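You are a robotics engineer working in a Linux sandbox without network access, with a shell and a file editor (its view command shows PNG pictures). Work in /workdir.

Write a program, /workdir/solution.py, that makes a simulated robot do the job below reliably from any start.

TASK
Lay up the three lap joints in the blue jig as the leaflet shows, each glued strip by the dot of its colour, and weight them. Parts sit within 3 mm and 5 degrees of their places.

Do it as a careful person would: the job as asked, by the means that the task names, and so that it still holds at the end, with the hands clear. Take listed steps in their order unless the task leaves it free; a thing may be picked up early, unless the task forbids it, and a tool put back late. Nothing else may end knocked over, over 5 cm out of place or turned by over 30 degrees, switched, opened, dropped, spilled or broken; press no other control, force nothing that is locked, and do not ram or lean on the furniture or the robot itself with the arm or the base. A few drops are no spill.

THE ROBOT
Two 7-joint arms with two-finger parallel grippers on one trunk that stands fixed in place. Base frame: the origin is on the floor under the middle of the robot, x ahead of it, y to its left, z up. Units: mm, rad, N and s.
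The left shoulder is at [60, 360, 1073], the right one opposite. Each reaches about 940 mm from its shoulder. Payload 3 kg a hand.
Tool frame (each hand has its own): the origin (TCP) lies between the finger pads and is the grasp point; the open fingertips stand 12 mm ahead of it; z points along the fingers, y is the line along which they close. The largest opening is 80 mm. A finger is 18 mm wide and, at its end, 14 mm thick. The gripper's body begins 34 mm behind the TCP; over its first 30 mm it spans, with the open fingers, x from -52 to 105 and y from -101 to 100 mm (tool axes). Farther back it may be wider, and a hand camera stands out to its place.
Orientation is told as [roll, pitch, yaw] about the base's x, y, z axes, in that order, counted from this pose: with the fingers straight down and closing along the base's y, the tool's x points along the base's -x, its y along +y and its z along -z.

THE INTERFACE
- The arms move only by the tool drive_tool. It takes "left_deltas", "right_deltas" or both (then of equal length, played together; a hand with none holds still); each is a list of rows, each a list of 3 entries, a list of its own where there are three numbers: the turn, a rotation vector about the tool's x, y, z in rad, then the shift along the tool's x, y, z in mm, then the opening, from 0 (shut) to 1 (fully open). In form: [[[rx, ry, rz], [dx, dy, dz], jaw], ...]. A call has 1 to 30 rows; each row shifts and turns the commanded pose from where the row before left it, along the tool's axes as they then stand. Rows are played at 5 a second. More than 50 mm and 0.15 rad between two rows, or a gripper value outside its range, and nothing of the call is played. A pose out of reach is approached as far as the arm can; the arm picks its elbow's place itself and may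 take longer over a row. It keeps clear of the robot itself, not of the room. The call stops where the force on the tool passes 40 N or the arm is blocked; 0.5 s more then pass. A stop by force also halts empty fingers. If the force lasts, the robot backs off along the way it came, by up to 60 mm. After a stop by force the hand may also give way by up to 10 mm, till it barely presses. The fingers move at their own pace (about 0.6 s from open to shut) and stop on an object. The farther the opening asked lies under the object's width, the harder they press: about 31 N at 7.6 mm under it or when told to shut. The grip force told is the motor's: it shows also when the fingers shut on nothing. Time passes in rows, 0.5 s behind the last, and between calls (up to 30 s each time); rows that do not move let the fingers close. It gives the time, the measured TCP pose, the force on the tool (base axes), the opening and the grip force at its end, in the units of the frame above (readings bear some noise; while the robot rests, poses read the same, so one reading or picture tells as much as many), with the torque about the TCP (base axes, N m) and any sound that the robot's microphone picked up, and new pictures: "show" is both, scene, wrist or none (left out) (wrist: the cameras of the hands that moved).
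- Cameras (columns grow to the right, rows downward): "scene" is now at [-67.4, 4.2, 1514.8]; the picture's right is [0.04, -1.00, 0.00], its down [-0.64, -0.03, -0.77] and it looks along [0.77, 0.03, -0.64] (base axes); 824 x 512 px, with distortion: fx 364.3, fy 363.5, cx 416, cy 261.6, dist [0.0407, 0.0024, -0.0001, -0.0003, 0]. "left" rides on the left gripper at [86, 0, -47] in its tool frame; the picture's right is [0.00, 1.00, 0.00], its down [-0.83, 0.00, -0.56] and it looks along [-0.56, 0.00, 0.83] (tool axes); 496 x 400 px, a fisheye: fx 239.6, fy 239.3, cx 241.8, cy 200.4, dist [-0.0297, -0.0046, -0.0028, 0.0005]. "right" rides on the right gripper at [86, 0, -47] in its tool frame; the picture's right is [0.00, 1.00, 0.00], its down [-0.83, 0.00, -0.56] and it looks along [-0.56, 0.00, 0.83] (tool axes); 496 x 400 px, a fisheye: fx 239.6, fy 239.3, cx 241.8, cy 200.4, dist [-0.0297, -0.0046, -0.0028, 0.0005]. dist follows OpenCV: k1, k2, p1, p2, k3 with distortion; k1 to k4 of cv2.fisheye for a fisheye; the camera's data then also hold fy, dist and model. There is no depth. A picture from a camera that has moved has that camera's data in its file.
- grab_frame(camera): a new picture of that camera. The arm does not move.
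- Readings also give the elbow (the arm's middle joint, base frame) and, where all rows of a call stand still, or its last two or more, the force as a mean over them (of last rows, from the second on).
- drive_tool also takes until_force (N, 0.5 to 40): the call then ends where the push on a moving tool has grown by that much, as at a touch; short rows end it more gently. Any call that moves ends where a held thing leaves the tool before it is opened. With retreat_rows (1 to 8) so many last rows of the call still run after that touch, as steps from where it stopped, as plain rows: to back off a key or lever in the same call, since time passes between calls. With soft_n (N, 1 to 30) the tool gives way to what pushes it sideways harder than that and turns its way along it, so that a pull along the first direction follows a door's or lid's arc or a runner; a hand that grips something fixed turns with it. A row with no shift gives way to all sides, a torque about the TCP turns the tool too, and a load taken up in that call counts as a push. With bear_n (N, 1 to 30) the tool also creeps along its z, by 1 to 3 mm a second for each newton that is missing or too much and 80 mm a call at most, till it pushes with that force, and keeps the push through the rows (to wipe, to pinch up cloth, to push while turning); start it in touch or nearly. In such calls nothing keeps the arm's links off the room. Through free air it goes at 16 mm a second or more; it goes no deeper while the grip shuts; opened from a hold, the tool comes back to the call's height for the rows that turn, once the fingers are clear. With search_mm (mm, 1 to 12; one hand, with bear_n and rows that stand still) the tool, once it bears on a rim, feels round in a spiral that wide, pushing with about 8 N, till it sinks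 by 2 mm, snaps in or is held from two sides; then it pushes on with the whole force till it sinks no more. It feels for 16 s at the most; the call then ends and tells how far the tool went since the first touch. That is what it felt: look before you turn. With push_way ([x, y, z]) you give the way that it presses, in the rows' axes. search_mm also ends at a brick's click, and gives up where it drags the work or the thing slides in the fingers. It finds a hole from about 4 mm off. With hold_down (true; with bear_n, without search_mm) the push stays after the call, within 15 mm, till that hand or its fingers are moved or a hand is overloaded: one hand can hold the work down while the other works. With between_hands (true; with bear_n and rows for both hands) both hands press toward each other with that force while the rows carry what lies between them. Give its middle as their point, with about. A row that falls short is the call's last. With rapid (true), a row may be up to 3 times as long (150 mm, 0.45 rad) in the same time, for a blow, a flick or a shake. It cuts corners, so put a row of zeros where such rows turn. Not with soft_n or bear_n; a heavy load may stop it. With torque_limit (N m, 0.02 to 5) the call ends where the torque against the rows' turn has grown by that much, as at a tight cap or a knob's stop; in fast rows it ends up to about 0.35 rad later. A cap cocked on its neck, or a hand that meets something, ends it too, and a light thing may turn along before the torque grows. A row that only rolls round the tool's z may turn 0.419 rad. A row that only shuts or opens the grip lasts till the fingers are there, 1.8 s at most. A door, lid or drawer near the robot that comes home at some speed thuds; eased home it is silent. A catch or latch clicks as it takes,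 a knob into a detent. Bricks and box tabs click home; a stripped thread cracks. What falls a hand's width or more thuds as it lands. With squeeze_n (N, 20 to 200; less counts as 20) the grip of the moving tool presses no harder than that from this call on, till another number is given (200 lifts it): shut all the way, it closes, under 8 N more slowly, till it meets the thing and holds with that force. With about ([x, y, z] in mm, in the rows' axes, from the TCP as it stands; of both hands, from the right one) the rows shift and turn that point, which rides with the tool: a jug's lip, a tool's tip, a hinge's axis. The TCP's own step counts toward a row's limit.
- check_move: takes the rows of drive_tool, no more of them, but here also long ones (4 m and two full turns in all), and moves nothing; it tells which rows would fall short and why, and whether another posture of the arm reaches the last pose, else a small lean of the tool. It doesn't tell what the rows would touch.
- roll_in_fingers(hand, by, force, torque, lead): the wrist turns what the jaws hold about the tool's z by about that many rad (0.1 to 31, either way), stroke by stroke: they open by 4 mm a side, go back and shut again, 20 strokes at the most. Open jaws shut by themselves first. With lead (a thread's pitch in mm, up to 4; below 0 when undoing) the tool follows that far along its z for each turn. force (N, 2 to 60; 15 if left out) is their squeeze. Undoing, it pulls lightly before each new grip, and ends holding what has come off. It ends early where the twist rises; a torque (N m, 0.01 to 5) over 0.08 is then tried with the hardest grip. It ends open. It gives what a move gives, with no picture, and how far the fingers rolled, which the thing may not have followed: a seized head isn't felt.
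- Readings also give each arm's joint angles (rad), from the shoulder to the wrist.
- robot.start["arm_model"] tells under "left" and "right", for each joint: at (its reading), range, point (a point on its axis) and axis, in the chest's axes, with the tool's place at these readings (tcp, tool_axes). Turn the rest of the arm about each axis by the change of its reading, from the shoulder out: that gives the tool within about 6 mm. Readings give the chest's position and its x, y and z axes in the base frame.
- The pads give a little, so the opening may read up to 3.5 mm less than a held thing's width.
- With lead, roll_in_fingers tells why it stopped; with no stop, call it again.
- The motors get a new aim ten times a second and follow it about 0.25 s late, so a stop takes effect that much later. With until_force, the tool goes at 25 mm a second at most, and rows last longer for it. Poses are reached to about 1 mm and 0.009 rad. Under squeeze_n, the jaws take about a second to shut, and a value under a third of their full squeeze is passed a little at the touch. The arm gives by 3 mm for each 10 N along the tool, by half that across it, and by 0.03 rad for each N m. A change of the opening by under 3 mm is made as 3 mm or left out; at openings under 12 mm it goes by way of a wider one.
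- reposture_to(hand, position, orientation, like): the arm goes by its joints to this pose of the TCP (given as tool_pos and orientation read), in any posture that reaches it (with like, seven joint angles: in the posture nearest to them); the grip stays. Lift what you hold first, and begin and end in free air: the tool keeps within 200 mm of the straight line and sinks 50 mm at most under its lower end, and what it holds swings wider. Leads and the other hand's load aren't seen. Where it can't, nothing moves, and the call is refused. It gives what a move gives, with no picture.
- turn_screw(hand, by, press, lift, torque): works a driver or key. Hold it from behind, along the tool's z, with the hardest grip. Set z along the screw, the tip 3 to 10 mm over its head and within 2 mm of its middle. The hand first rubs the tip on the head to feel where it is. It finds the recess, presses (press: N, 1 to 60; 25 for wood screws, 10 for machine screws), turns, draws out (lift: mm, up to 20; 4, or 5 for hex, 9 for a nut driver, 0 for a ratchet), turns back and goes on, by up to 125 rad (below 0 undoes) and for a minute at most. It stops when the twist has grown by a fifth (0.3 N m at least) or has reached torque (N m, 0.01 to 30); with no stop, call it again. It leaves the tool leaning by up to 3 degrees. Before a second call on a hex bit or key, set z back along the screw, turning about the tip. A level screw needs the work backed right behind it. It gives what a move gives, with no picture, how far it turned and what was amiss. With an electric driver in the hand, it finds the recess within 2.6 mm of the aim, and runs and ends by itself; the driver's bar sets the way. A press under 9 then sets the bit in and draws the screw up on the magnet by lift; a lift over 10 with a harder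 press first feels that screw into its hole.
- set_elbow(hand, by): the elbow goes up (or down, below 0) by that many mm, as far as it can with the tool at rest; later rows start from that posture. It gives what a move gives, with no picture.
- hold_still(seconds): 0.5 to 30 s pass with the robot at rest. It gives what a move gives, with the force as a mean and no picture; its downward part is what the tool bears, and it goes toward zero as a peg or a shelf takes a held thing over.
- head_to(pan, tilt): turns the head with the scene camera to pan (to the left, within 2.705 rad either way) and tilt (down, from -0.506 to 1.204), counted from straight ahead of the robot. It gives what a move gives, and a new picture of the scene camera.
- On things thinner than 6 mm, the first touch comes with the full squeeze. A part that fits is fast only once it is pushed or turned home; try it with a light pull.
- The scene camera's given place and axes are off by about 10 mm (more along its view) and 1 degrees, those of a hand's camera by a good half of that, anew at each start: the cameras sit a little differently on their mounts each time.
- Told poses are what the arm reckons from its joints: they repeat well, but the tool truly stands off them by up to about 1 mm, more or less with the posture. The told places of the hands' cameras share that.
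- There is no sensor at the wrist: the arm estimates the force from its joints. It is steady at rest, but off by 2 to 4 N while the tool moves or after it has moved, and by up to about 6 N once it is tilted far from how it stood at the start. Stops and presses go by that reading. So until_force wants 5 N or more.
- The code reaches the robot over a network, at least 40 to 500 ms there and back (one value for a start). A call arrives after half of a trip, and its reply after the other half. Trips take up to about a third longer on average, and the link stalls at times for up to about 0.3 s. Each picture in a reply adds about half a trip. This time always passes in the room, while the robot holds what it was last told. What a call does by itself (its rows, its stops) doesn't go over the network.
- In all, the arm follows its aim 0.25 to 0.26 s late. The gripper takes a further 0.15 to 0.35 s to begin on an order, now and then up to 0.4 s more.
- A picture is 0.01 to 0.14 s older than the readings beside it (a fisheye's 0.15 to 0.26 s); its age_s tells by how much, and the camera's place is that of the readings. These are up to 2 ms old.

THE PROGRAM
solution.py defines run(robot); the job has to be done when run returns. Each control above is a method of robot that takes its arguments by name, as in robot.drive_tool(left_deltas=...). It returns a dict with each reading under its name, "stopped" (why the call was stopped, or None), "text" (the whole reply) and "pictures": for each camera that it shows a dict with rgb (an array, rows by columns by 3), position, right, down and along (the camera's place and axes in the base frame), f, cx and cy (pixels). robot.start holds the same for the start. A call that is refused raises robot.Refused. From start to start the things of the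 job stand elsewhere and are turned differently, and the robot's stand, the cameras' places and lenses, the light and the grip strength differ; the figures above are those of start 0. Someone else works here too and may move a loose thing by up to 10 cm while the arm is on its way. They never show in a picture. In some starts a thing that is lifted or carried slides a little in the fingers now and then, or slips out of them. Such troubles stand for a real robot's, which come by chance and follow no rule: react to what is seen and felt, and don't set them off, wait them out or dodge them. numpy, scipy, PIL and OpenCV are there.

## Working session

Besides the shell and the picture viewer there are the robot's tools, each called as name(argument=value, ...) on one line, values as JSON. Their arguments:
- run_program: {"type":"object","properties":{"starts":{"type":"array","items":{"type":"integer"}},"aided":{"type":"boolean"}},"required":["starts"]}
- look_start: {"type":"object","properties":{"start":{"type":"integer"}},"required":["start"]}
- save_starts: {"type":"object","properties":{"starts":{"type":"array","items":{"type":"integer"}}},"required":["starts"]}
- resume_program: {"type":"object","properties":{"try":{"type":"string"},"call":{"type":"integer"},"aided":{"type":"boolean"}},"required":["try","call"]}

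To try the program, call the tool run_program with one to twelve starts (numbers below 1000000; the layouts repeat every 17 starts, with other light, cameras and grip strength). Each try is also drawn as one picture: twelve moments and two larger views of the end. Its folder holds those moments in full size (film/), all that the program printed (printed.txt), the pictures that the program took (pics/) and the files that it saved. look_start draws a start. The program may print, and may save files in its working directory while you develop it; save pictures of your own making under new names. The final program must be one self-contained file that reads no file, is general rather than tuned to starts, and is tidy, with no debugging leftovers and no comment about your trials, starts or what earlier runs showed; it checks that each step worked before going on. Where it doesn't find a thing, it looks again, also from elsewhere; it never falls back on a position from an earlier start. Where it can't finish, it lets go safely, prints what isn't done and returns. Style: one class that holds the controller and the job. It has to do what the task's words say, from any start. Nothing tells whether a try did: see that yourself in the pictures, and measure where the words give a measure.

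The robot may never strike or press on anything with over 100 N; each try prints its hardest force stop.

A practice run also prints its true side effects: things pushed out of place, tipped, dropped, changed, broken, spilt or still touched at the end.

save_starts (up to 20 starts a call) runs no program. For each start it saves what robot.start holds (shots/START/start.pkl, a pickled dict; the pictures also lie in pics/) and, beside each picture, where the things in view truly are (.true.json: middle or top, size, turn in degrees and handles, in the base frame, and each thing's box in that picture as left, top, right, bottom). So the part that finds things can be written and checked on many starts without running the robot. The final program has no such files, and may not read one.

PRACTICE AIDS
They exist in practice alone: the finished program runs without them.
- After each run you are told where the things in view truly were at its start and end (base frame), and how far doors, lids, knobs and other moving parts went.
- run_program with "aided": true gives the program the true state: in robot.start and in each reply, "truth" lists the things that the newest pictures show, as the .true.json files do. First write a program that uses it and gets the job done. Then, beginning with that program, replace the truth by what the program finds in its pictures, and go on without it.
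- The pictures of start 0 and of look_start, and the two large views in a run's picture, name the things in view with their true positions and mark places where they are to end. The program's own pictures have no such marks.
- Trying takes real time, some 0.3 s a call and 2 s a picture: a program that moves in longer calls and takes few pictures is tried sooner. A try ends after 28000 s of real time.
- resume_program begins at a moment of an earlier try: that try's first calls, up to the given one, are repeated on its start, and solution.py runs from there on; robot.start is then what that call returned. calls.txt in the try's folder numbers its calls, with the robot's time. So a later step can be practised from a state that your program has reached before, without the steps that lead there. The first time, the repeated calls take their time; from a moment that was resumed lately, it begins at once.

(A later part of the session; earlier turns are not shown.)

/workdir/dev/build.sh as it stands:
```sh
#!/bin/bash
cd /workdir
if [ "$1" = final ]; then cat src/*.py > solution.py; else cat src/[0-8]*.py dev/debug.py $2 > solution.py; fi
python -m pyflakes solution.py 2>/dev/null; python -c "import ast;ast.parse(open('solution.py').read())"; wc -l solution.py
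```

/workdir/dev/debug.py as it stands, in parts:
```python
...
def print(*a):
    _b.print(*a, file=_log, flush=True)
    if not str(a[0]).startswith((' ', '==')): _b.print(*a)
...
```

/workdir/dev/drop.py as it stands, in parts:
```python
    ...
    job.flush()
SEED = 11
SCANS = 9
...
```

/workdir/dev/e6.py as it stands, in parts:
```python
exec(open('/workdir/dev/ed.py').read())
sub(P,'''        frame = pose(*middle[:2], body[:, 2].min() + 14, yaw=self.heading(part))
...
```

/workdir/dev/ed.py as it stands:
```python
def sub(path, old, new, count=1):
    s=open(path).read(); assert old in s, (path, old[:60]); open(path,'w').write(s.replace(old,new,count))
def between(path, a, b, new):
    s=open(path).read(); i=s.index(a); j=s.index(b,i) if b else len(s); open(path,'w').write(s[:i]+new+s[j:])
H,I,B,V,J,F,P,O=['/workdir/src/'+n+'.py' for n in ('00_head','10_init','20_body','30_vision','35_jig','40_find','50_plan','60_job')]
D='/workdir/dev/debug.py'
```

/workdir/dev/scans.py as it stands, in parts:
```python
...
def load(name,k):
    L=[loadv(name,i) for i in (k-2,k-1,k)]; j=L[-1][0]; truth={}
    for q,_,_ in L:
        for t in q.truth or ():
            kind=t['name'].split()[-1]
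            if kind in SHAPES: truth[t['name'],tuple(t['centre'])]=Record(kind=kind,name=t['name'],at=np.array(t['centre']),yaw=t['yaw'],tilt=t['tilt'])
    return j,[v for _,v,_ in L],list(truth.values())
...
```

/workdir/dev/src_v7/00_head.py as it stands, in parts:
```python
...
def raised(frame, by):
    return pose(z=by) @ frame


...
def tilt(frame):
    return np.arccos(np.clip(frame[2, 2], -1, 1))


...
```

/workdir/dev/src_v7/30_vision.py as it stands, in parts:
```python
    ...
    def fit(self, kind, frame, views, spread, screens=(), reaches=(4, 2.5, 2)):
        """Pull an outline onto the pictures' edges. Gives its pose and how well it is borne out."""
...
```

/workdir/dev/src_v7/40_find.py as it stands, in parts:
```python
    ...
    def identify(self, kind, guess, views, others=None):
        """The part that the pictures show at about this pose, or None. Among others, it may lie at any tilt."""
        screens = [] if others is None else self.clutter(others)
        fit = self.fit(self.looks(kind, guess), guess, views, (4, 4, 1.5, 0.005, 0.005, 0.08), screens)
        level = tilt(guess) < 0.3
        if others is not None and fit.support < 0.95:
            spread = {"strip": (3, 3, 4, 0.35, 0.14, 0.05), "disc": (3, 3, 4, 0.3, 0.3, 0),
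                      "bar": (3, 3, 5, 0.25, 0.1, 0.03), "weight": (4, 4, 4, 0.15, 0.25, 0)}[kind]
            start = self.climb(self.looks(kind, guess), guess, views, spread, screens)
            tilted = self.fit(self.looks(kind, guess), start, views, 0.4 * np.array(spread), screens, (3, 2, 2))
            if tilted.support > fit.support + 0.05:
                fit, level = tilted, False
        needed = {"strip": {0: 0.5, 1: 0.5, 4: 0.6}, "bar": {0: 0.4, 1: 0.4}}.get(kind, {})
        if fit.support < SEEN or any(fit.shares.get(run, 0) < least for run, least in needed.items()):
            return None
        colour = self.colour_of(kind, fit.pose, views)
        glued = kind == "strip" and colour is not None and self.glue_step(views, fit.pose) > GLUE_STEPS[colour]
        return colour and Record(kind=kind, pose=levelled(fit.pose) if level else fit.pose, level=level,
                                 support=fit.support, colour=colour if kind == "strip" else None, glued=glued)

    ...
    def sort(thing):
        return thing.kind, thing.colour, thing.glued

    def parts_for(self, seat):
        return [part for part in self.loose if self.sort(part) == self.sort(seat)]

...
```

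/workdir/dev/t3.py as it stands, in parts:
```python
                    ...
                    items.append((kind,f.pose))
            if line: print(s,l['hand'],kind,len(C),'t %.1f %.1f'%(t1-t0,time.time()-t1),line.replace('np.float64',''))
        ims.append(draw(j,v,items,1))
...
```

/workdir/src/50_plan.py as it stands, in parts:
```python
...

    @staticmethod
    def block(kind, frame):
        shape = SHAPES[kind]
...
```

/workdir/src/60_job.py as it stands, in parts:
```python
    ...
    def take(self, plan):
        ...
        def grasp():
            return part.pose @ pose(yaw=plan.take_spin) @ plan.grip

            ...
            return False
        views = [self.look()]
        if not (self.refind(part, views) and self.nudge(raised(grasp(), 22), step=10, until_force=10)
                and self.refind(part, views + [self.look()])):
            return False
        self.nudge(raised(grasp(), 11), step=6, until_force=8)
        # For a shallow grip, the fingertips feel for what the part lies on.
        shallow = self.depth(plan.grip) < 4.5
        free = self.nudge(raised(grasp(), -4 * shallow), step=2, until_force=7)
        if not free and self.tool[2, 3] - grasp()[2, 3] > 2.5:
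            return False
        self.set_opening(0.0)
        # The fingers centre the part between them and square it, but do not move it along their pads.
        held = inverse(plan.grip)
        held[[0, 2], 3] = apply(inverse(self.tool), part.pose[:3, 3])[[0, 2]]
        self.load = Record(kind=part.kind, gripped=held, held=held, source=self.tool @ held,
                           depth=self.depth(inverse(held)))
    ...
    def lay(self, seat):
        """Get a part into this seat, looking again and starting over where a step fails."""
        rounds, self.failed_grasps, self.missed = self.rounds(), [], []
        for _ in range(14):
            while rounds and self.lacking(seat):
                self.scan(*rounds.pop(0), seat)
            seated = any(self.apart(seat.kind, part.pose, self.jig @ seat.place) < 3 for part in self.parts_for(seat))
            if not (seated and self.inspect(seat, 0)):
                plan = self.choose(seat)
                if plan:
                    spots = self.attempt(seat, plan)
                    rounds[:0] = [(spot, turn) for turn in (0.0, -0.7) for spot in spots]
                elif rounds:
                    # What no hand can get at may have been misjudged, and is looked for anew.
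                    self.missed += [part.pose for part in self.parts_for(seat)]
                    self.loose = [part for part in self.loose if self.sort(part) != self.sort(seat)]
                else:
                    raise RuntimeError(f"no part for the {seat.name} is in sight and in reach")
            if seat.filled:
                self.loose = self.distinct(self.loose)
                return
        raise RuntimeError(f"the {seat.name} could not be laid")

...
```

```bash
cd /workdir; cat > /tmp/e.py <<'E'
exec(open('/workdir/dev/ed.py').read())
sub(F, '''    @staticmethod
    def looks(kind, frame):''', '''    def brassy(self, frame, views):
        """Whether the pictures show brass where the head of a weight at this pose would be."""
        spots = list(itertools.product((-8, 0, 8), (-8, 0, 8), range(-27, 0, 4)))
        colours = np.vstack([self.colours(view, frame, spots) for view in views])
        red, green, blue = np.median(colours, 0) if len(colours) else (0, 0, 0)
        return red - blue > 0.45 * red and 0.55 < (green - blue) / (red - blue) < 0.85

    @staticmethod
    def looks(kind, frame):''')
sub(F, '''        needed = {"strip": {0: 0.5''', '''        if self.looks(kind, fit.pose) == "bare weight":
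            # Its shaded side hardly shows against the bench, so its colour has a say too.
            fit.support = 0.25 + 0.75 * fit.support if self.brassy(fit.pose, views) else 0.0
        needed = {"strip": {0: 0.5''')
sub(O, 'raised(grasp(), -4 * shallow)', 'raised(grasp(), -7 * shallow)')
sub(O, '''                    self.missed += [part.pose for part in self.parts_for(seat)]
                    self.loose = [part for part in self.loose if self.sort(part) != self.sort(seat)]
''', '''                    self.missed += [part.pose for part in self.parts_for(seat)]
                    self.loose = [part for part in self.loose if self.sort(part) != self.sort(seat)]
''')
E
python /tmp/e.py; awk 'length>120' src/*.py; cd dev; python - <<'E'
from off import *
R=pickle.load(open('w54.pkl','rb'))
def ok(cols):
    red,green,blue=np.median(np.vstack(cols),0); return red - blue > 0.45 * red and 0.55 < (green - blue) / (red - blue) < 0.85
import collections
by=collections.defaultdict(list)
for run,k,d,sup,p,cols in R: by[run,k].append((d,sup,ok(cols),tilt(p)))
print('true rejected',[(r[0],r[1],round(r[3],2)) for r in R if r[2]<5 and not ok(r[5])])
for name,f in (('old',lambda d,s,o,t:s),('new',lambda d,s,o,t:(0.25+0.75*s)*o if t>.3 else s)):
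    c=collections.Counter()
    for key,L in by.items():
        b=max(L,key=lambda e:f(*e)); c['none' if f(*b)<0.75 else 'right' if b[0]<8 else 'wrong']+=1
        if f(*b)>=.75 and b[0]>=8: print(name,key,b)
    print(name,c)
E
python t53.py | sed 's/np.float64//g' | grep True | cut -c1-160 | head -3
```

```text
true rejected [('018_start10', 158, np.float64(0.64)), ('026_start16', 168, np.float64(0.92))]
old ('016_start6', 124) (np.float64(37.241812748873095), np.float64(0.8518518518518517), np.True_, np.float64(1.1351273898983623))
old ('026_start15', 207) (np.float64(21.245554336546356), np.float64(0.8), np.True_, np.float64(1.1250527022957935))
old ('037_start303', 139) (np.float64(627.7793279707276), np.float64(0.8125), np.False_, np.float64(1.1081524936258522))
old ('037_start303', 146) (np.float64(785.8076610538681), np.float64(0.7767857142857143), np.False_, np.float64(1.2811379576707729))
old ('037_start303', 176) (np.float64(746.7741329580982), np.float64(0.8023809523809524), np.True_, np.float64(1.0808065701732925))
old ('037_start303', 183) (np.float64(674.6287728682914), np.float64(0.7668178382464096), np.False_, np.float64(1.9883003198145155))
old Counter({'right': 43, 'none': 10, 'wrong': 6})
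new ('016_start6', 124) (np.float64(37.241812748873095), np.float64(0.8518518518518517), np.True_, np.float64(1.1351273898983623))
new ('026_start15', 207) (np.float64(21.245554336546356), np.float64(0.8), np.True_, np.float64(1.1250527022957935))
new ('037_start300', 150) (np.float64(28.795459559731814), np.float64(0.7166666666666667), np.True_, np.float64(1.0254371881208053))
new ('037_start303', 176) (np.float64(746.7741329580982), np.float64(0.8023809523809524), np.True_, np.float64(1.0808065701732925))
new ('037_start303', 183) (np.float64(746.4382159016787), np.float64(0.7428571428571429), np.True_, np.float64(1.0614759636186268))
new Counter({'right': 46, 'none': 8, 'wrong': 5})
0 15 [773.50 -201.50 845.30 | 0.0 90.0 -90.0] orange ((0.75), True) [778.14 -201.70 842.94 | 178.5 81.1 90.1] 0.67 {0: (0.8), 1: (0.9), 2: (0.3), 3: (0.7), 4: (
0 23 [770.50 -203.00 853.30 | 0.0 90.0 -90.0] orange ((0.75), True) [777.84 -201.99 843.46 | 173.4 81.5 84.6] 0.67 {0: (0.8), 1: (0.9), 2: (0.3), 3: (0.7), 4: (
0 31 [767.50 -210.50 861.30 | 0.0 90.0 -90.0] orange ((0.75), True) [777.89 -201.95 843.39 | 178.9 81.5 90.3] 0.67 {0: (0.8), 1: (0.9), 2: (0.3), 3: (0.7), 4: (
```

```bash
cd /workdir; cat > /tmp/e.py <<'E'
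exec(open('/workdir/dev/ed.py').read())
between(F, '        colours = np.vstack([self.colours(view, frame, spots) for view in views])\n        red, green, blue = np.median(colours, 0) if', '    @staticmethod\n    def looks', '''        red, green, blue = np.vstack([self.colours(view, frame, spots) for view in views]).T
        depth = np.maximum(red - blue, 1)
        return len(red) > 0 and np.median(depth / (red + 1)) > 0.45 and 0.55 < np.median((green - blue) / depth) < 0.85

''')
E
python /tmp/e.py; awk 'length>120' src/*.py; cd dev; python - <<'E'
from off import *
R=pickle.load(open('w54.pkl','rb'))
def ok(cols):
    red,green,blue=np.vstack(cols).T; depth=np.maximum(red-blue,1); return np.median(depth / (red + 1)) > 0.45 and 0.55 < np.median((green - blue) / depth) < 0.85
print('true rejected',[(r[0],r[1],round(r[3],2)) for r in R if r[2]<5 and not ok(r[5])])
print('false accepted far',[(r[0],r[1],round(r[3],2),r[4][:3,3].round()) for r in R if r[2]>70 and r[3]>.66 and ok(r[5])])
E
cd ..; sed -i 's/^SEED = 11/SEED = 12/' dev/drop.py; dev/build.sh x dev/drop.py; grep -n "def colours" -A6 src/30_vision.py
```

```text
true rejected []
false accepted far [('037_start303', 176, np.float64(0.8), array([932., 654., 855.])), ('037_start303', 183, np.float64(0.74), array([932., 656., 857.])), ('037_start303', 183, np.float64(0.68), array([923., 702., 862.]))]
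1726 solution.py
62:    def colours(self, view, frame, spots):
63-        """The colours at those spots of a frame that the picture shows."""
64-        points = apply(frame, spots)
65-        found = self.pixels(view.image, self.project(view, points)[None])[0]
66-        return found[self.visible(view, points)]
67-
68-    def from_above(self, view, middle, height, size, step):
```

```bash
cd /workdir; sed -i 's/^CHANCE = .*/CHANCE = dict(glued=0, disc=1, plain=0, guide=0, weight=1)/; s/^SKIP = .*/SKIP = ()/' dev/drop.py; dev/build.sh x dev/drop.py
```

```text
1726 solution.py
```

run_program(starts=[308,309,310,311], aided=true)

```text
start 308: the program ran to its end; ended at 1868 s after 723 calls; force stops 0; side effects: none; picture: runs/038_start308/film.png
truly, at the start (base frame, mm): bonding jig middle [704.0, -164.0, 864.0], turned -172.0 degrees; glued aluminium strip middle [763.0, 86.0, 847.0], turned -92.0 degrees; spacer disc middle [699.0, -373.0, 847.0], turned -83.0 degrees; plain aluminium strip middle [766.0, 206.0, 847.0], turned -92.0 degrees; plunger weight middle [765.0, -364.0, 873.0], turned -83.0 degrees; glued copper strip middle [651.0, 209.0, 847.0], turned -92.0 degrees; spacer disc middle [706.0, -427.0, 847.0], turned -83.0 degrees; plain copper strip middle [705.0, 88.0, 847.0], turned -92.0 degrees; plunger weight middle [772.0, -419.0, 873.0], turned -83.0 degrees; glued laminate strip middle [709.0, 207.0, 847.0], turned -92.0 degrees; spacer disc middle [713.0, -482.0, 847.0], turned -83.0 degrees; plain laminate strip middle [647.0, 89.0, 847.0], turned -92.0 degrees; plunger weight middle [779.0, -474.0, 873.0], turned -83.0 degrees; guide bar middle [647.0, -435.0, 851.0], turned -83.0 degrees; parts board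 middle [702.0, -428.0, 853.0], turned -83.0 degrees
truly, at the end (base frame, mm): bonding jig middle [704.0, -164.0, 864.0], turned -173.0 degrees; glued aluminium strip middle [740.0, -109.0, 855.0], turned -173.0 degrees; spacer disc middle [624.0, -175.0, 855.0], turned -138.0 degrees; plain aluminium strip middle [654.0, -120.0, 858.0], turned -172.0 degrees; plunger weight middle [860.0, -294.0, 844.0], turned -178.0 degrees; glued copper strip middle [747.0, -158.0, 855.0], turned -172.0 degrees; plain copper strip middle [661.0, -169.0, 858.0], turned -172.0 degrees; plunger weight middle [711.0, -215.0, 892.0], turned -102.0 degrees; glued laminate strip middle [754.0, -207.0, 855.0], turned -172.0 degrees; spacer disc middle [629.0, -224.0, 855.0], turned -102.0 degrees; plain laminate strip middle [667.0, -219.0, 858.0], turned -172.0 degrees; plunger weight middle [697.0, -116.0, 892.0], turned -20.0 degrees; guide bar middle [704.0, -165.0, 885.0], turned 97.0 degrees; parts board middle [705.0, -433.0, 853.0], turned -84.0 degrees; small dumbbell middle [675.0, -749.0, 875.0], turned -90.0 degrees
truly, parts that move: second island drawer slides from 0 (shut) to 360 (open) mm: 0 at the start, 0 to 0 on the way, 0 at the end
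The three lap joints are laid up and weighted.

start 309: the program ran to its end; ended at 1223 s after 482 calls; force stops 0; side effects: none; picture: runs/038_start309/film.png
truly, at the start (base frame, mm): bonding jig middle [710.0, -150.0, 864.0], turned -90.0 degrees; glued aluminium strip middle [764.0, 78.0, 847.0], turned -94.0 degrees; spacer disc middle [739.0, -409.0, 847.0], turned -102.0 degrees; plain aluminium strip middle [772.0, 198.0, 847.0], turned -94.0 degrees; plunger weight middle [804.0, -423.0, 873.0], turned -102.0 degrees; glued copper strip middle [656.0, 205.0, 847.0], turned -94.0 degrees; spacer disc middle [727.0, -463.0, 847.0], turned -102.0 degrees; plain copper strip middle [706.0, 82.0, 847.0], turned -94.0 degrees; plunger weight middle [792.0, -477.0, 873.0], turned -102.0 degrees; glued laminate strip middle [714.0, 202.0, 847.0], turned -94.0 degrees; spacer disc middle [716.0, -517.0, 847.0], turned -102.0 degrees; plain laminate strip middle [648.0, 86.0, 847.0], turned -94.0 degrees; plunger weight middle [780.0, -531.0, 873.0], turned -102.0 degrees; guide bar middle [669.0, -450.0, 851.0], turned -102.0 degrees; parts board middle [704.0, 142.0, 838.0], turned -94.0 degrees; parts board middle [724.0, -462.0, 853.0], turned -102.0 degrees
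truly, at the end (base frame, mm): bonding jig middle [710.0, -150.0, 864.0], turned -90.0 degrees; glued aluminium strip middle [660.0, -106.0, 855.0], turned -90.0 degrees; plain aluminium strip middle [660.0, -193.0, 858.0], turned -90.0 degrees; plunger weight middle [660.0, -151.0, 892.0], turned -34.0 degrees; glued copper strip middle [710.0, -107.0, 855.0], turned -90.0 degrees; plain copper strip middle [710.0, -194.0, 858.0], turned -90.0 degrees; plunger weight middle [709.0, -150.0, 892.0], turned -96.0 degrees; glued laminate strip middle [760.0, -107.0, 855.0], turned -90.0 degrees; spacer disc middle [760.0, -231.0, 855.0], turned -7.0 degrees; plain laminate strip middle [763.0, -192.0, 862.0], turned -81.0 degrees; plunger weight middle [760.0, -149.0, 892.0], turned -10.0 degrees; guide bar middle [710.0, -150.0, 885.0], turned -180.0 degrees; parts board middle [723.0, -464.0, 853.0], turned -102.0 degrees; small dumbbell middle [675.0, -749.0, 875.0], turned -90.0 degrees
truly, parts that move: second island drawer slides from 0 (shut) to 360 (open) mm: 0 at the start, 0 to 0 on the way, 0 at the end
The three lap joints are laid up and weighted.

start 310: the program ran to its end; ended at 1451 s after 491 calls; force stops 0; side effects: none; picture: runs/038_start310/film.png
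truly, at the start (base frame, mm): bonding jig middle [760.0, -100.0, 864.0], turned -90.0 degrees; glued aluminium strip middle [786.0, 119.0, 847.0], turned -88.0 degrees; spacer disc middle [765.0, -310.0, 847.0], turned -90.0 degrees; plain aluminium strip middle [782.0, 239.0, 847.0], turned -88.0 degrees; plunger weight middle [831.0, -310.0, 873.0], turned -90.0 degrees; glued copper strip middle [667.0, 235.0, 847.0], turned -88.0 degrees; spacer disc middle [764.0, -365.0, 847.0], turned -90.0 degrees; plain copper strip middle [728.0, 117.0, 847.0], turned -88.0 degrees; plunger weight middle [830.0, -365.0, 873.0], turned -90.0 degrees; glued laminate strip middle [724.0, 237.0, 847.0], turned -88.0 degrees; spacer disc middle [764.0, -420.0, 847.0], turned -90.0 degrees; plain laminate strip middle [670.0, 115.0, 847.0], turned -88.0 degrees; plunger weight middle [830.0, -420.0, 873.0], turned -90.0 degrees; guide bar middle [704.0, -365.0, 851.0], turned -90.0 degrees; parts board middle [720.0, 177.0, 838.0], turned -88.0 degrees; parts board middle [760.0, -365.0, 853.0], turned -90.0 degrees
truly, at the end (base frame, mm): bonding jig middle [760.0, -100.0, 864.0], turned -90.0 degrees; glued aluminium strip middle [710.0, -56.0, 855.0], turned -90.0 degrees; plain aluminium strip middle [710.0, -143.0, 858.0], turned -90.0 degrees; plunger weight middle [760.0, -99.0, 892.0], turned -36.0 degrees; glued copper strip middle [760.0, -56.0, 855.0], turned -90.0 degrees; plain copper strip middle [760.0, -144.0, 858.0], turned -90.0 degrees; plunger weight middle [810.0, -99.0, 892.0], turned -97.0 degrees; glued laminate strip middle [810.0, -57.0, 855.0], turned -90.0 degrees; plain laminate strip middle [810.0, -144.0, 858.0], turned -90.0 degrees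; plunger weight middle [904.0, -221.0, 844.0], turned 161.0 degrees; guide bar middle [760.0, -99.0, 885.0], turned -180.0 degrees; small dumbbell middle [725.0, -699.0, 875.0], turned -90.0 degrees
truly, parts that move: second island drawer slides from 0 (shut) to 360 (open) mm: 0 at the start, 0 to 0 on the way, 0 at the end
The three lap joints are laid up and weighted.

start 311: the program ran to its end; ended at 1100 s after 490 calls; force stops 0; side effects: none; picture: runs/038_start311/film.png
truly, at the start (base frame, mm): bonding jig middle [760.0, 50.0, 864.0], turned -90.0 degrees; glued aluminium strip middle [803.0, 268.0, 847.0], turned -87.0 degrees; spacer disc middle [763.0, -143.0, 847.0], turned -91.0 degrees; plain aluminium strip middle [796.0, 388.0, 847.0], turned -87.0 degrees; plunger weight middle [829.0, -145.0, 873.0], turned -91.0 degrees; glued copper strip middle [680.0, 381.0, 847.0], turned -87.0 degrees; spacer disc middle [762.0, -198.0, 847.0], turned -91.0 degrees; plain copper strip middle [745.0, 265.0, 847.0], turned -87.0 degrees; plunger weight middle [828.0, -200.0, 873.0], turned -91.0 degrees; glued laminate strip middle [738.0, 385.0, 847.0], turned -87.0 degrees; spacer disc middle [761.0, -253.0, 847.0], turned -91.0 degrees; plain laminate strip middle [687.0, 261.0, 847.0], turned -87.0 degrees; plunger weight middle [826.0, -255.0, 873.0], turned -91.0 degrees; guide bar middle [702.0, -197.0, 851.0], turned -91.0 degrees; parts board middle [758.0, -198.0, 853.0], turned -91.0 degrees; small dumbbell middle [725.0, -549.0, 875.0], turned -90.0 degrees
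truly, at the end (base frame, mm): bonding jig middle [760.0, 50.0, 864.0], turned -90.0 degrees; glued aluminium strip middle [710.0, 94.0, 855.0], turned -90.0 degrees; plain aluminium strip middle [709.0, 6.0, 858.0], turned -90.0 degrees; plunger weight middle [709.0, 49.0, 892.0], turned -103.0 degrees; glued copper strip middle [760.0, 94.0, 855.0], turned -90.0 degrees; plain copper strip middle [761.0, 6.0, 858.0], turned -90.0 degrees; plunger weight middle [759.0, 50.0, 892.0], turned 64.0 degrees; glued laminate strip middle [810.0, 94.0, 855.0], turned -91.0 degrees; plain laminate strip middle [810.0, 6.0, 858.0], turned -90.0 degrees; plunger weight middle [810.0, 49.0, 892.0], turned 46.0 degrees; guide bar middle [759.0, 50.0, 885.0], turned -180.0 degrees; small dumbbell middle [725.0, -549.0, 875.0], turned -90.0 degrees; small dumbbell middle [725.0, -603.0, 875.0], turned -90.0 degrees; small dumbbell middle [725.0, -657.0, 875.0], turned -90.0 degrees
truly, parts that move: second island drawer slides from 0 (shut) to 360 (open) mm: 0 at the start, 0 to 0 on the way, 0 at the end
The three lap joints are laid up and weighted.
```

```bash
cd /workdir; python dev/drops.py 038 | cut -c1-1300
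```

```text
## 038_start308
   weight orange: drop SCAN v127 <weight jig(-148,152) z844 t90 UNSEEN> <weight jig(-13,144) z845 t90 seen 0.83> false1 DRAG [65.  8.  0.] right [752.36 -301.03 STOP( None) SCAN v130 <weight jig(-46,141) z845 t90 UNSEEN> false1 DRAG [-64. -17.   0.] right [860.44 -279 STOP( None) SCAN v133 <weight jig(-138,150) z844 t90 seen 0.84> <weight jig(-35,145) z844 t90 UNSEEN> false1 take(c82 o-10 z-19.2 r180 p-80) TAKEFAIL SCAN v138 <weight jig(-36,145) z844 t90 seen 0.81> take(c68 o6 z-8.2 r0 p75) slid v141 sunk False 25.7 25.7 sunk False 25.6 25.6 sunk False 25.6 25.6 sunk False 25.3 25.3 sunk False 25.5 25.5 sunk False 25.7 25.7 set aside SCAN v172 <weight jig(8,347) z853 t90 seen 0.93> DRAG [ -4. -36.   0.] right [739.03 -489 STOP( None) SCAN v175 <weight jig(-3,351) z853 t90 seen 0.85> DRAG [-13. -34.   0.] right [751.30 -492 SCAN v178 DRAG [ -3. -30.   0.] right [750.31 -505 STOP( None) SCAN v181 <weight jig(12,351) z853 t90 seen 0.86> DRAG [-28. -23.   0.] right [736.69 -494 STOP( None) SCAN v184 <weight jig(-138,151) z844 t90 UNSEEN> <weight jig(-3,355) z852 t90 seen 0.88> DRAG [-53.  39.   0.] right [753.13 -495 STOP( None) GAVEUP scans
## 038_start309
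## 038_start310
   weight silver: TAKEFAIL SCAN v137 SCAN v140 SCAN v143 <weight jig(121,144) z844 t90 UNSEEN> SCAN v146 take(c55 o7 z0.6 r0 p50) TAKEFAIL SCAN v151 SCAN v154 SCAN v157 SCAN v160 SCAN v163 GAVEUP scans
## 038_start311
{'strip': '1/1', 'disc': '12/12', 'weight': '10/12'}
```

```bash
cd /workdir && ls && ls dev src && cat dev/build.sh && awk 'length>120' src/*.py | wc -l
```

```text
dev
pics
runs
shots
solution.py
src
start0
dev:
a.png
all.png
b.png
base.py
brief.py
build.sh
cal.pkl
cam.py
debug.py
drop.py
drops.py
e1.py
e2.py
e3.py
e4.py
e5.py
e6.py
ed.py
final_v1.py
final_v2.py
final_v3.py
fit1.py
he7.pkl
joints.py
lay.py
looks.py
m2.py
m3.py
mont.py
off.py
pm.py
pm2.py
res172.py
rescans.py
s172.pkl
scans.py
src_v1
src_v2
src_v3
src_v4
src_v5
src_v6
src_v7
t1.py
t10.py
t10b.py
t11.py
t12.py
t13.py
t14.py
t15.py
t16.py
t17.py
t18.py
t19.py
t2.py
t20.py
t21.py
t22.py
t23.py
t3.py
t30.py
t31.py
t32.py
t33.py
t34.py
t35.py
t36.py
t37.py
t38.py
t39.py
t4.py
t40.py
t41.py
t42.py
t5.py
t50.py
t51.py
t52.py
t53.py
t54.py
t55.py
t6.py
t7.py
t8.py
t9.py
takes.py
w54.pkl
x1.py

src:
00_head.py
10_init.py
20_body.py
30_vision.py
35_jig.py
40_find.py
50_plan.py
60_job.py
90_run.py
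#!/bin/bash
cd /workdir
if [ "$1" = final ]; then cat src/*.py > solution.py; else cat src/[0-8]*.py dev/debug.py $2 > solution.py; fi
python -m pyflakes solution.py 2>/dev/null; python -c "import ast;ast.parse(open('solution.py').read())"; wc -l solution.py
0
```

```bash
cd /workdir && dev/build.sh final && cp solution.py dev/final_v4.py && cp -r src dev/src_v8 && sed -n 1,420p solution.py
```

```text
1559 solution.py
"""Lay up three lap joints in the blue bonding jig and weight them.

The leaflet's order: glued strips on the pins by their dots, spacer discs on the far pins, plain
strips over disc and glue, the guide bar on its posts, and a weight through each hole of the bar.

Poses are 4 x 4 matrices in the base frame (mm, rad). A part's origin is the middle of its top face;
a strip's x points to its hole. The jig's origin is the middle of its rails' tops, and its x runs
along the rails, away from the dots.
"""
import itertools
from contextlib import suppress
from types import SimpleNamespace as Record

import cv2
import numpy as np
from scipy.ndimage import gaussian_filter1d, maximum_filter
from scipy.spatial.transform import Rotation

# The jig.
RAILS = (50.0, 0.0, -50.0)
RAIL_HEIGHT, PLATE_DROP = 24.0, 9.5
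PIN_X, PIN_HEIGHT, DOT_X = 81.25, 11.5, -108.2
GUIDE_X, GUIDE_Y, GUIDE_HEIGHT = 22.0, 16.1, 10.1
POST_Y, POST_SHOULDER, POST_HEIGHT = 88.0, 26.0, 44.0

# The parts: half length, half width, height, holes as (x, radius), how far below the top the fingertips may reach
# (the best first), the stands under each as (x, half length, half width), and the room kept under it on the way.
SHAPES = {
    "strip": Record(a=50.0, b=12.5, height=2.0, round=False, holes=[(37.5, 3.5)],
                    depths=(7.6, 5.4, 3.4, 1.8), stands=[(0, 35, 6)], headroom=21.0),
    "disc": Record(a=12.0, b=12.0, height=2.5, round=True, holes=[(0.0, 3.7)],
                   depths=(8.0, 5.8, 3.8, 2.3), stands=[(0, 5.5, 5.5)], headroom=10.0),
    "bar": Record(a=100.0, b=13.0, height=10.0, round=False,
                  holes=[(-88.0, 5.6), (-50.0, 6.6), (0.0, 6.6), (50.0, 6.6), (88.0, 5.6)],
                  depths=(14.0, 7.6, 4.0), stands=[(-70, 5, 11), (70, 5, 11)], headroom=14.0),
    "weight": Record(a=14.5, b=14.5, height=66.0, round=True, holes=[],
                     depths=(26.0, 20.0, 14.0, 37.0), stands=[], headroom=20.0),
}
GLUE_X, GLUE_HEIGHT, CHAMFER = -37.5, 1.3, 1.0
STRIP_COLOURS = ("green", "orange", "silver")
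HEAD_HEIGHT, STEM_RADIUS = 30.0, 4.85

# What else is on the bench. The bench's own height is only a first guess, which the cameras correct.
BOARD_HEIGHT, STAND_HEIGHT, RACK_HEIGHT = 8.0, 16.0, 46.0
LEAFLET_HALF_WIDTH, LEAFLET_HEIGHT, LEAFLET_SLOPE = 210.0, 255.0, 0.56
USUAL_BENCH = 830.0

# The share of an outline that the pictures have to bear out, for a part to count as seen and as surely seen.
SEEN, SURE = 0.75, 0.93
# How far the yellow glue stands out from a strip of each colour, at the least, as a share of its brightness.
GLUE_STEPS = {"green": 0.17, "orange": 0.085, "silver": 0.17}

# Planning: the map of heights, the margins kept round things, and the costs of shallower grips and of detours.
MAP_CORNER, MAP_SIZE, MARGINS = (250, -900), (900, 1800), (2.0, 3.3, 5.0)
DEPTH_COSTS, ASIDE_COST, DRAG_COST = (0.0, 1.5, 12.0, 30.0), 20.0, 40.0

# The robot.
SIDE = {"left": 1.0, "right": -1.0}
SHOULDER = {hand: np.array([60.0, 360.0 * side, 1073.0]) for hand, side in SIDE.items()}
ARM_LENGTH, WRIST_OFFSET, WRIST_TO_TCP = 719.4, 88.0, 207.0
TWIST_MIDDLE, TWIST_RANGE = 0.785, 2.862
PLAIN_POSTURE = [0.0, 0.3, 0.0, 1.5, 0.0, 1.3, 0.0]
AIM_STEPS = np.array([1.0, 1.0, 1.0, *np.radians([0.5, 0.5, 0.5])])
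FULL_OPENING, JAW_PLAY, LEAST_SPARE = 80.0, 9.0, 5.0
DOWN = np.diag([-1.0, 1.0, -1.0, 1.0])


def pose(x=0.0, y=0.0, z=0.0, roll=0.0, pitch=0.0, yaw=0.0):
    cr, sr, cp, sp, cy, sy = (f(a) for a in (roll, pitch, yaw) for f in (np.cos, np.sin))
    return np.array([[cy * cp, cy * sp * sr - sy * cr, cy * sp * cr + sy * sr, x],
                     [sy * cp, sy * sp * sr + cy * cr, sy * sp * cr - cy * sr, y],
                     [-sp, cp * sr, cp * cr, z],
                     [0.0, 0.0, 0.0, 1.0]])


def numbers(frame):
    """The six arguments of pose() that give this frame."""
    return np.array([*frame[:3, 3], np.arctan2(frame[2, 1], frame[2, 2]),
                     -np.arcsin(np.clip(frame[2, 0], -1, 1)), np.arctan2(frame[1, 0], frame[0, 0])])


def apply(frame, points):
    return np.asarray(points) @ frame[:3, :3].T + frame[:3, 3]


def inverse(frame):
    return np.linalg.inv(frame)


def raised(frame, by):
    return pose(z=by) @ frame


def unit(vectors):
    return vectors / np.maximum(np.linalg.norm(vectors, axis=-1, keepdims=True), 1e-9)


def wrap(angle):
    return (angle + np.pi) % (2 * np.pi) - np.pi


def line(start, end, count):
    """Points along a straight edge, each with the edge's direction."""
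    start, end = np.array(start, float), np.array(end, float)
    points = start + np.outer((np.arange(count) + 0.5) / count, end - start)
    return np.hstack([points, np.tile(unit(end - start), (count, 1))])


def arc(x, y, z, radius, count, middle=0.0, half=np.pi):
    """Points along a level arc, each with the arc's direction: anticlockwise, unless half is negative."""
    angles = middle + half * ((2 * np.arange(count) + 1) / count - 1)
    c, s, way = np.cos(angles), np.sin(angles), np.sign(half)
    return np.stack([x + radius * c, y + radius * s, z + 0 * c, -way * s, way * c, 0 * c], 1)


def oblong(y, z, a, b, along, across):
    """The two long and the two short edges of a level rectangle, running anticlockwise."""
    return ([line((s * (a - 2), y + s * b, z), (s * (2 - a), y + s * b, z), along) for s in (1, -1)]
            + [line((s * a, y + s * (2 - b), z), (s * a, y + s * (b - 2), z), across) for s in (1, -1)])


def trunk(x, y, radius, top, foot, eye, count):
    """What shows of an upright cylinder's wall from eye: its two sides and the near part of its foot."""
    distance, facing = np.hypot(eye[0] - x, eye[1] - y), np.arctan2(eye[1] - y, eye[0] - x)
    half = np.arccos(radius / max(distance, 1.2 * radius))
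    sides = [(x + radius * np.cos(angle), y + radius * np.sin(angle)) for angle in (facing - half, facing + half)]
    return ([line((*side, top), (*side, foot + 1.5), count) for side in sides]
            + [arc(x, y, foot, radius, int(3 + 0.8 * radius), facing, 0.75 * half)])


def corners(low, high):
    return np.array(list(itertools.product(*zip(low, high))), float)


def solid(frame, a, b, is_round=False, height=0.0):
    """The corners of a block, or points on a cylinder's rims, under a frame in the middle of its top."""
    rim = arc(0, 0, 0, 1, 20)[:, :3] if is_round else corners((-1, -1, 0), (1, 1, 0))[::2]
    return apply(frame, np.vstack([rim * (a, b, 0) - (0, 0, down) for down in (0, height)]))


def gap(one, other):
    """How far apart two frames' origins are, seen from above."""
    return np.linalg.norm(one[:2, 3] - other[:2, 3])


def tilt(frame):
    return np.arccos(np.clip(frame[2, 2], -1, 1))


def levelled(frame):
    return pose(*frame[:3, 3], yaw=numbers(frame)[5])


class LapJointJob:
    """Finds the jig and the parts with the cameras, and lays the parts up one by one."""

    def __init__(self, robot):
        self.robot = robot
        self.reply = robot.start
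        self.aim = {hand: self.stance(hand, self.tool_pose(robot.start, hand)) for hand in SIDE}
        self.opening = dict.fromkeys(SIDE, FULL_OPENING)
        self.hand = None
        self.gain = {}
        self.mount = {camera: np.eye(4) for camera in (*SIDE, "scene")}
        self.bench = USUAL_BENCH
        self.jig = None
        self.seats = []
        self.loose = []
        self.stands = []
        self.fixtures = []
        self.boards = []
        self.racks = []
        self.leaflet = []
        self.failed_grasps = []
        self.missed = []
        self.grips = {}
        self.load = None

    # ------------------------------------------------------------------ the arms

    @staticmethod
    def tool_pose(reply, hand):
        return pose(*reply[hand + "_tool_pos"], *reply[hand + "_orientation"]) @ DOWN

    @property
    def tool(self):
        return self.tool_pose(self.reply, self.hand)

    @staticmethod
    def hand_boxes(narrow, wide):
        """The hand as boxes in the tool frame, for openings in that range: pads, fingers, body, camera, wrist."""
        n, w = narrow / 2, wide / 2
        boxes = [((-9, n, -6), (9, w + 14, 12)), ((-9, -w - 14, -6), (9, -n, 12)),
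                 ((-12, n + 5, -34), (12, w + 24, -6)), ((-12, -w - 24, -34), (12, -n - 5, -6)),
                 ((-20, -102, -95), (20, 102, -34)), ((-24, -102, -95), (24, 102, -48)),
                 ((-52, -17, -82), (-24, 17, -42)), ((72, -15, -85), (98, 15, -45)), ((24, -15, -95), (110, 15, -58)),
                 ((-50, -50, -250), (50, 50, -95))]
        return [(np.array(low, float), np.array(high, float)) for low, high in boxes]

    @staticmethod
    def reach(hand, tool):
        """The reach that the arm has to spare at a pose, and the wrist's twist from the middle of its range."""
        x, y, z = (SHOULDER[hand] - tool[:3, 3]) @ tool[:3, :3]
        spare = ARM_LENGTH - np.hypot(z + WRIST_TO_TCP, np.hypot(x, y) - WRIST_OFFSET)
        return spare, wrap(np.arctan2(y, x) + SIDE[hand] * TWIST_MIDDLE)

    def stance(self, hand, tool):
        """A tool pose as six numbers, with the yaw counted the way that the wrist can wind."""
        values = numbers(tool @ DOWN)
        x, y = values[:2] - SHOULDER[hand][:2]
        rough = np.arctan2(y, x) + self.reach(hand, tool)[1] - SIDE[hand] * TWIST_MIDDLE
        values[5] = rough + wrap(values[5] - rough)
        return values

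    def within_reach(self, stance):
        """The stance, drawn toward the shoulder if the arm is too short for it."""
        stance = np.array(stance, float)
        for _ in range(3):
            lack = max(LEAST_SPARE - 2 - self.reach(self.hand, pose(*stance) @ DOWN)[0], 0)
            stance[:2] += lack * unit(SHOULDER[self.hand][:2] - stance[:2])
        return stance

    def path(self, stances, step):
        """Stances about a step apart that lead through these, as straight as the arm's reach allows."""
        for longest in (step, 1.2 * step + 2):
            path = [self.aim[self.hand]]
            for goal in stances:
                goal = self.within_reach(goal)
                way = goal - path[-1]
                count = int(max(np.linalg.norm(way[:3]) / longest, np.abs(way[3:]).sum() / 0.13)) + 1
                path += [self.within_reach(goal - way * k / count) for k in reversed(range(count))]
            stances = path[1:]

    def drive(self, stances, step=38.0, **options):
        """Move the working hand from stance to stance. Tells whether it got there."""
        hand, path = self.hand, self.path(stances, step)
        for first in range(0, len(path) - 1, 30):
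            some = path[first:first + 31]
            moves = [DOWN @ inverse(pose(*one)) @ pose(*other) @ DOWN for one, other in zip(some, some[1:])]
            rows = [[Rotation.from_matrix(move[:3, :3]).as_rotvec().tolist(), move[:3, 3].tolist(),
                     self.opening[hand] / FULL_OPENING] for move in moves]
            self.reply = self.robot.drive_tool(**{hand + "_deltas": rows}, **options)
            self.aim[hand] = some[-1]
            reached = self.stance(hand, self.tool)
            miss = reached - some[-1]
            astray = np.linalg.norm(miss[:3]) > 8 or np.abs(wrap(miss[3:])).max() > 0.08
            if self.reply["stopped"] or astray or "bear_n" in options:
                self.aim[hand] = reached
                return False
        return True

    def nudge(self, tool, **options):
        """Move by what lies between the measured pose and this one, in the whole steps that the arm makes."""
        way = numbers(tool @ DOWN) - numbers(self.tool @ DOWN)
        way[3:] = wrap(way[3:])
        return self.drive([self.aim[self.hand] + AIM_STEPS * np.rint(way / AIM_STEPS)], **options)

    def rise(self, by, step=15.0):
        return self.drive([self.aim[self.hand] + [0, 0, by, 0, 0, 0]], step)

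    def lower(self, by, step=3.0, force=8.0):
        """Go straight down, but only till the hand meets something. Tells whether the way was free."""
        return self.drive([self.aim[self.hand] - [0, 0, by, 0, 0, 0]], step, until_force=force)

    def safe_height(self, stance):
        """The TCP's height at which the hand and its load pass over everything."""
        points = [corners(*box) for box in self.hand_boxes(0, FULL_OPENING / 2)]
        if self.load:
            points.append(solid(*self.block(self.load.kind, self.load.held)))
        hang = stance[2] - apply(pose(*stance) @ DOWN, np.vstack(points))[:, 2].min()
        tops = [solid(*self.block(part.kind, part.pose))[:, 2].max() for part in self.laid() + self.loose]
        return max([self.bench + RACK_HEIGHT + HEAD_HEIGHT] + tops) + 10 + hang

    def travel(self, tool, opening=FULL_OPENING):
        """Go up, and across above everything, to a pose at or above this one. Empty fingers open on the way."""
        up, over = self.aim[self.hand].copy(), self.stance(self.hand, tool)
        height = max(self.safe_height(up), self.safe_height(over))
        up[2], over[2] = max(up[2], height), max(over[2], height)
        if not self.load and opening != self.opening[self.hand]:
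            self.drive([up])
            self.opening[self.hand] = opening
        arrived = self.drive([up, over], 25.0 if self.load else 38.0)
        return self.drive([over]) if not self.load and self.unwind() else arrived

    def unwind(self):
        """Put the arm back into its plain posture if its shoulder has wound toward a stop. Tells whether it had."""
        first, _, third = self.reply[self.hand + "_joint angles"][:3]
        if max(abs(first), abs(third)) < 1.5:
            return False
        place = [660.0, 360.0 * SIDE[self.hand], 1130.0]
        self.drive([[*self.aim[self.hand][:2], place[2], 0, 0, 0], [*place, 0, 0, 0]])
        with suppress(self.robot.Refused):
            self.reply = self.robot.reposture_to(hand=self.hand, position=place, orientation=[0, 0, 0],
                                                 like=PLAIN_POSTURE)
            self.aim[self.hand] = self.stance(self.hand, self.tool)
        return True

    def carry(self, tool):
        """Take the load to a pose at or above this one, in a low arc that keeps clear of everything."""
        kind, way, ground = self.load.kind, self.path([self.stance(self.hand, tool)], 18), self.ground(8)
        clouds = (self.hand_cloud(kind), 6), (apply(self.load.held, self.body(kind)), SHAPES[kind].headroom)
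        least = way[:, 2] + [max(room - self.clearance(ground, apply(pose(*stance) @ DOWN, cloud))
                                 for cloud, room in clouds) for stance in way]
        least[[0, -1]] = np.maximum(least, way[:, 2])[[0, -1]]
        least = maximum_filter(least, 3)
        way[:, 2] = np.minimum(np.maximum.accumulate(least), np.maximum.accumulate(least[::-1])[::-1])
        return self.rise(way[0, 2] - self.aim[self.hand][2], step=6) and self.drive(way[1:], 25.0)

    def set_opening(self, opening):
        self.opening[self.hand] = opening
        self.drive([self.aim[self.hand]])

    def look(self):
        self.drive([self.aim[self.hand]], show="wrist")
        return self.make_view(self.reply, self.hand)

    def park(self):
        """Take the working hand back from the bench, out of the other's way."""
        self.travel(pose(430, 480 * SIDE[self.hand], 1130) @ DOWN)

    def use(self, hand):
        if hand != self.hand:
            self.park()
            self.hand = hand

    # ------------------------------------------------------------------ pictures

    def make_view(self, reply, camera):
        """A picture with its colours balanced, its camera's pose and what of the hand hides."""
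        picture = reply["pictures"][camera]
        told = np.eye(4)
        told[:3, :3] = Rotation.from_matrix(
            np.stack([picture[key] for key in ("right", "down", "along")], 1)).as_matrix()
        told[:3, 3] = picture["position"]
        rgb = np.asarray(picture["rgb"], np.float32)
        if camera not in self.gain:
            # Most of what a camera sees is grey.
            lit = rgb[(rgb.min(-1) > 20) & (rgb.max(-1) < 245)]
            self.gain[camera] = np.median(lit.mean(1, keepdims=True) / lit, 0)
        view = Record(camera=camera, told=told, eye=told @ self.mount[camera], lens=picture,
                      image=rgb * self.gain[camera], screens=[], slopes={})
        if camera in SIDE:
            view.tool, width = self.tool_pose(reply, camera), reply[camera + "_width"]
            view.screens = [(view.tool, *box) for box in self.hand_boxes(width - 1, width + 4)[:5]]
        return view

    @staticmethod
    def project(view, points, eye=None):
        """The pixels at which points of the base frame show."""
        eye = view.eye if eye is None else eye
        x, y, z = np.moveaxis((points - eye[:3, 3]) @ eye[:3, :3], -1, 0)
        lens = view.lens
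        k = lens["dist"]
        r = np.maximum(np.hypot(x, y), 1e-9)
        if lens["model"] == "fisheye":
            t = np.minimum(np.arctan2(r, z), 1.4)
            q = t * t
            scale = t * (1 + q * (k[0] + q * (k[1] + q * (k[2] + q * k[3])))) / r
        else:
            z = np.maximum(z, 0.4 * r)
            q = (r / z) ** 2
            scale = (1 + q * (k[0] + q * k[1])) / z
        return np.stack([lens["cx"] + lens["f"] * x * scale, lens["cy"] + lens["fy"] * y * scale], -1)

    def visible(self, view, points, screens=()):
        """Which points lie in the picture, with no box (frame, low corner, high corner) before them."""
        u, v = np.moveaxis(self.project(view, points), -1, 0)
        rows, columns = view.image.shape[:2]
        seen = (u > 5) & (u < columns - 6) & (v > 5) & (v < rows - 6)
        if view.camera in SIDE:
            seen &= np.hypot(u - view.lens["cx"], v - view.lens["cy"]) < 0.96 * view.lens["f"]
        for frame, low, high in (*view.screens, *screens):
            into = inverse(frame)
            eye = apply(into, view.eye[:3, 3])
            ray = apply(into, points) - eye
            ray[np.abs(ray) < 1e-9] = 1e-9
            one, other = (low - eye) / ray, (high - eye) / ray
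            enters, leaves = np.minimum(one, other).max(-1), np.maximum(one, other).min(-1)
            seen &= ~((enters < leaves) & (enters < 1) & (leaves > 0))
        return seen

    @staticmethod
    def pixels(image, at):
        at = np.asarray(at, np.float32)
        return cv2.remap(image, at[..., 0], at[..., 1], cv2.INTER_LINEAR, borderMode=cv2.BORDER_REPLICATE)

    def colours(self, view, frame, spots):
        """The colours at those spots of a frame that the picture shows."""
        points = apply(frame, spots)
        found = self.pixels(view.image, self.project(view, points)[None])[0]
        return found[self.visible(view, points)]

    def from_above(self, view, middle, height, size, step):
        """The picture redrawn as a map of a level plane: image, mask and each cell's place."""
        offsets = np.arange(-size / 2, size / 2, step)
        x, y = np.meshgrid(middle[0] + offsets, middle[1] + offsets)
        places = np.stack([x, y, np.full_like(x, height)], -1)
        return self.pixels(view.image, self.project(view, places)), self.visible(view, places), places

    @staticmethod
    def slopes(image, blur):
        """Products of the image's slopes, summed over the colours: xx, xy and yy."""
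        smooth = cv2.GaussianBlur(image, (0, 0), blur)
        dx, dy = (cv2.Sobel(smooth, cv2.CV_32F, *order, scale=1 / 8) for order in ((1, 0), (0, 1)))
        return np.stack([(dx * dx).sum(-1), (dx * dy).sum(-1), (dy * dy).sum(-1)], -1)

    @staticmethod
    def edge_worth(slopes, tx, ty):
        """From 0 to 1: how clearly the slopes show an edge that runs along (tx, ty)."""
        xx, xy, yy = np.moveaxis(slopes, -1, 0)
        across = np.sqrt(np.maximum(xx * ty * ty - 2 * xy * tx * ty + yy * tx * tx, 0))
        along = np.sqrt(np.maximum(xx + yy - across * across, 0))
        clear = np.maximum(across - 1.5 * along, 0)
        return clear / (clear + 6)

    @staticmethod
    def tint(colours):
        """The name of the colour of a patch, judged where glare has washed it out least."""
        if len(colours) < 3:
```

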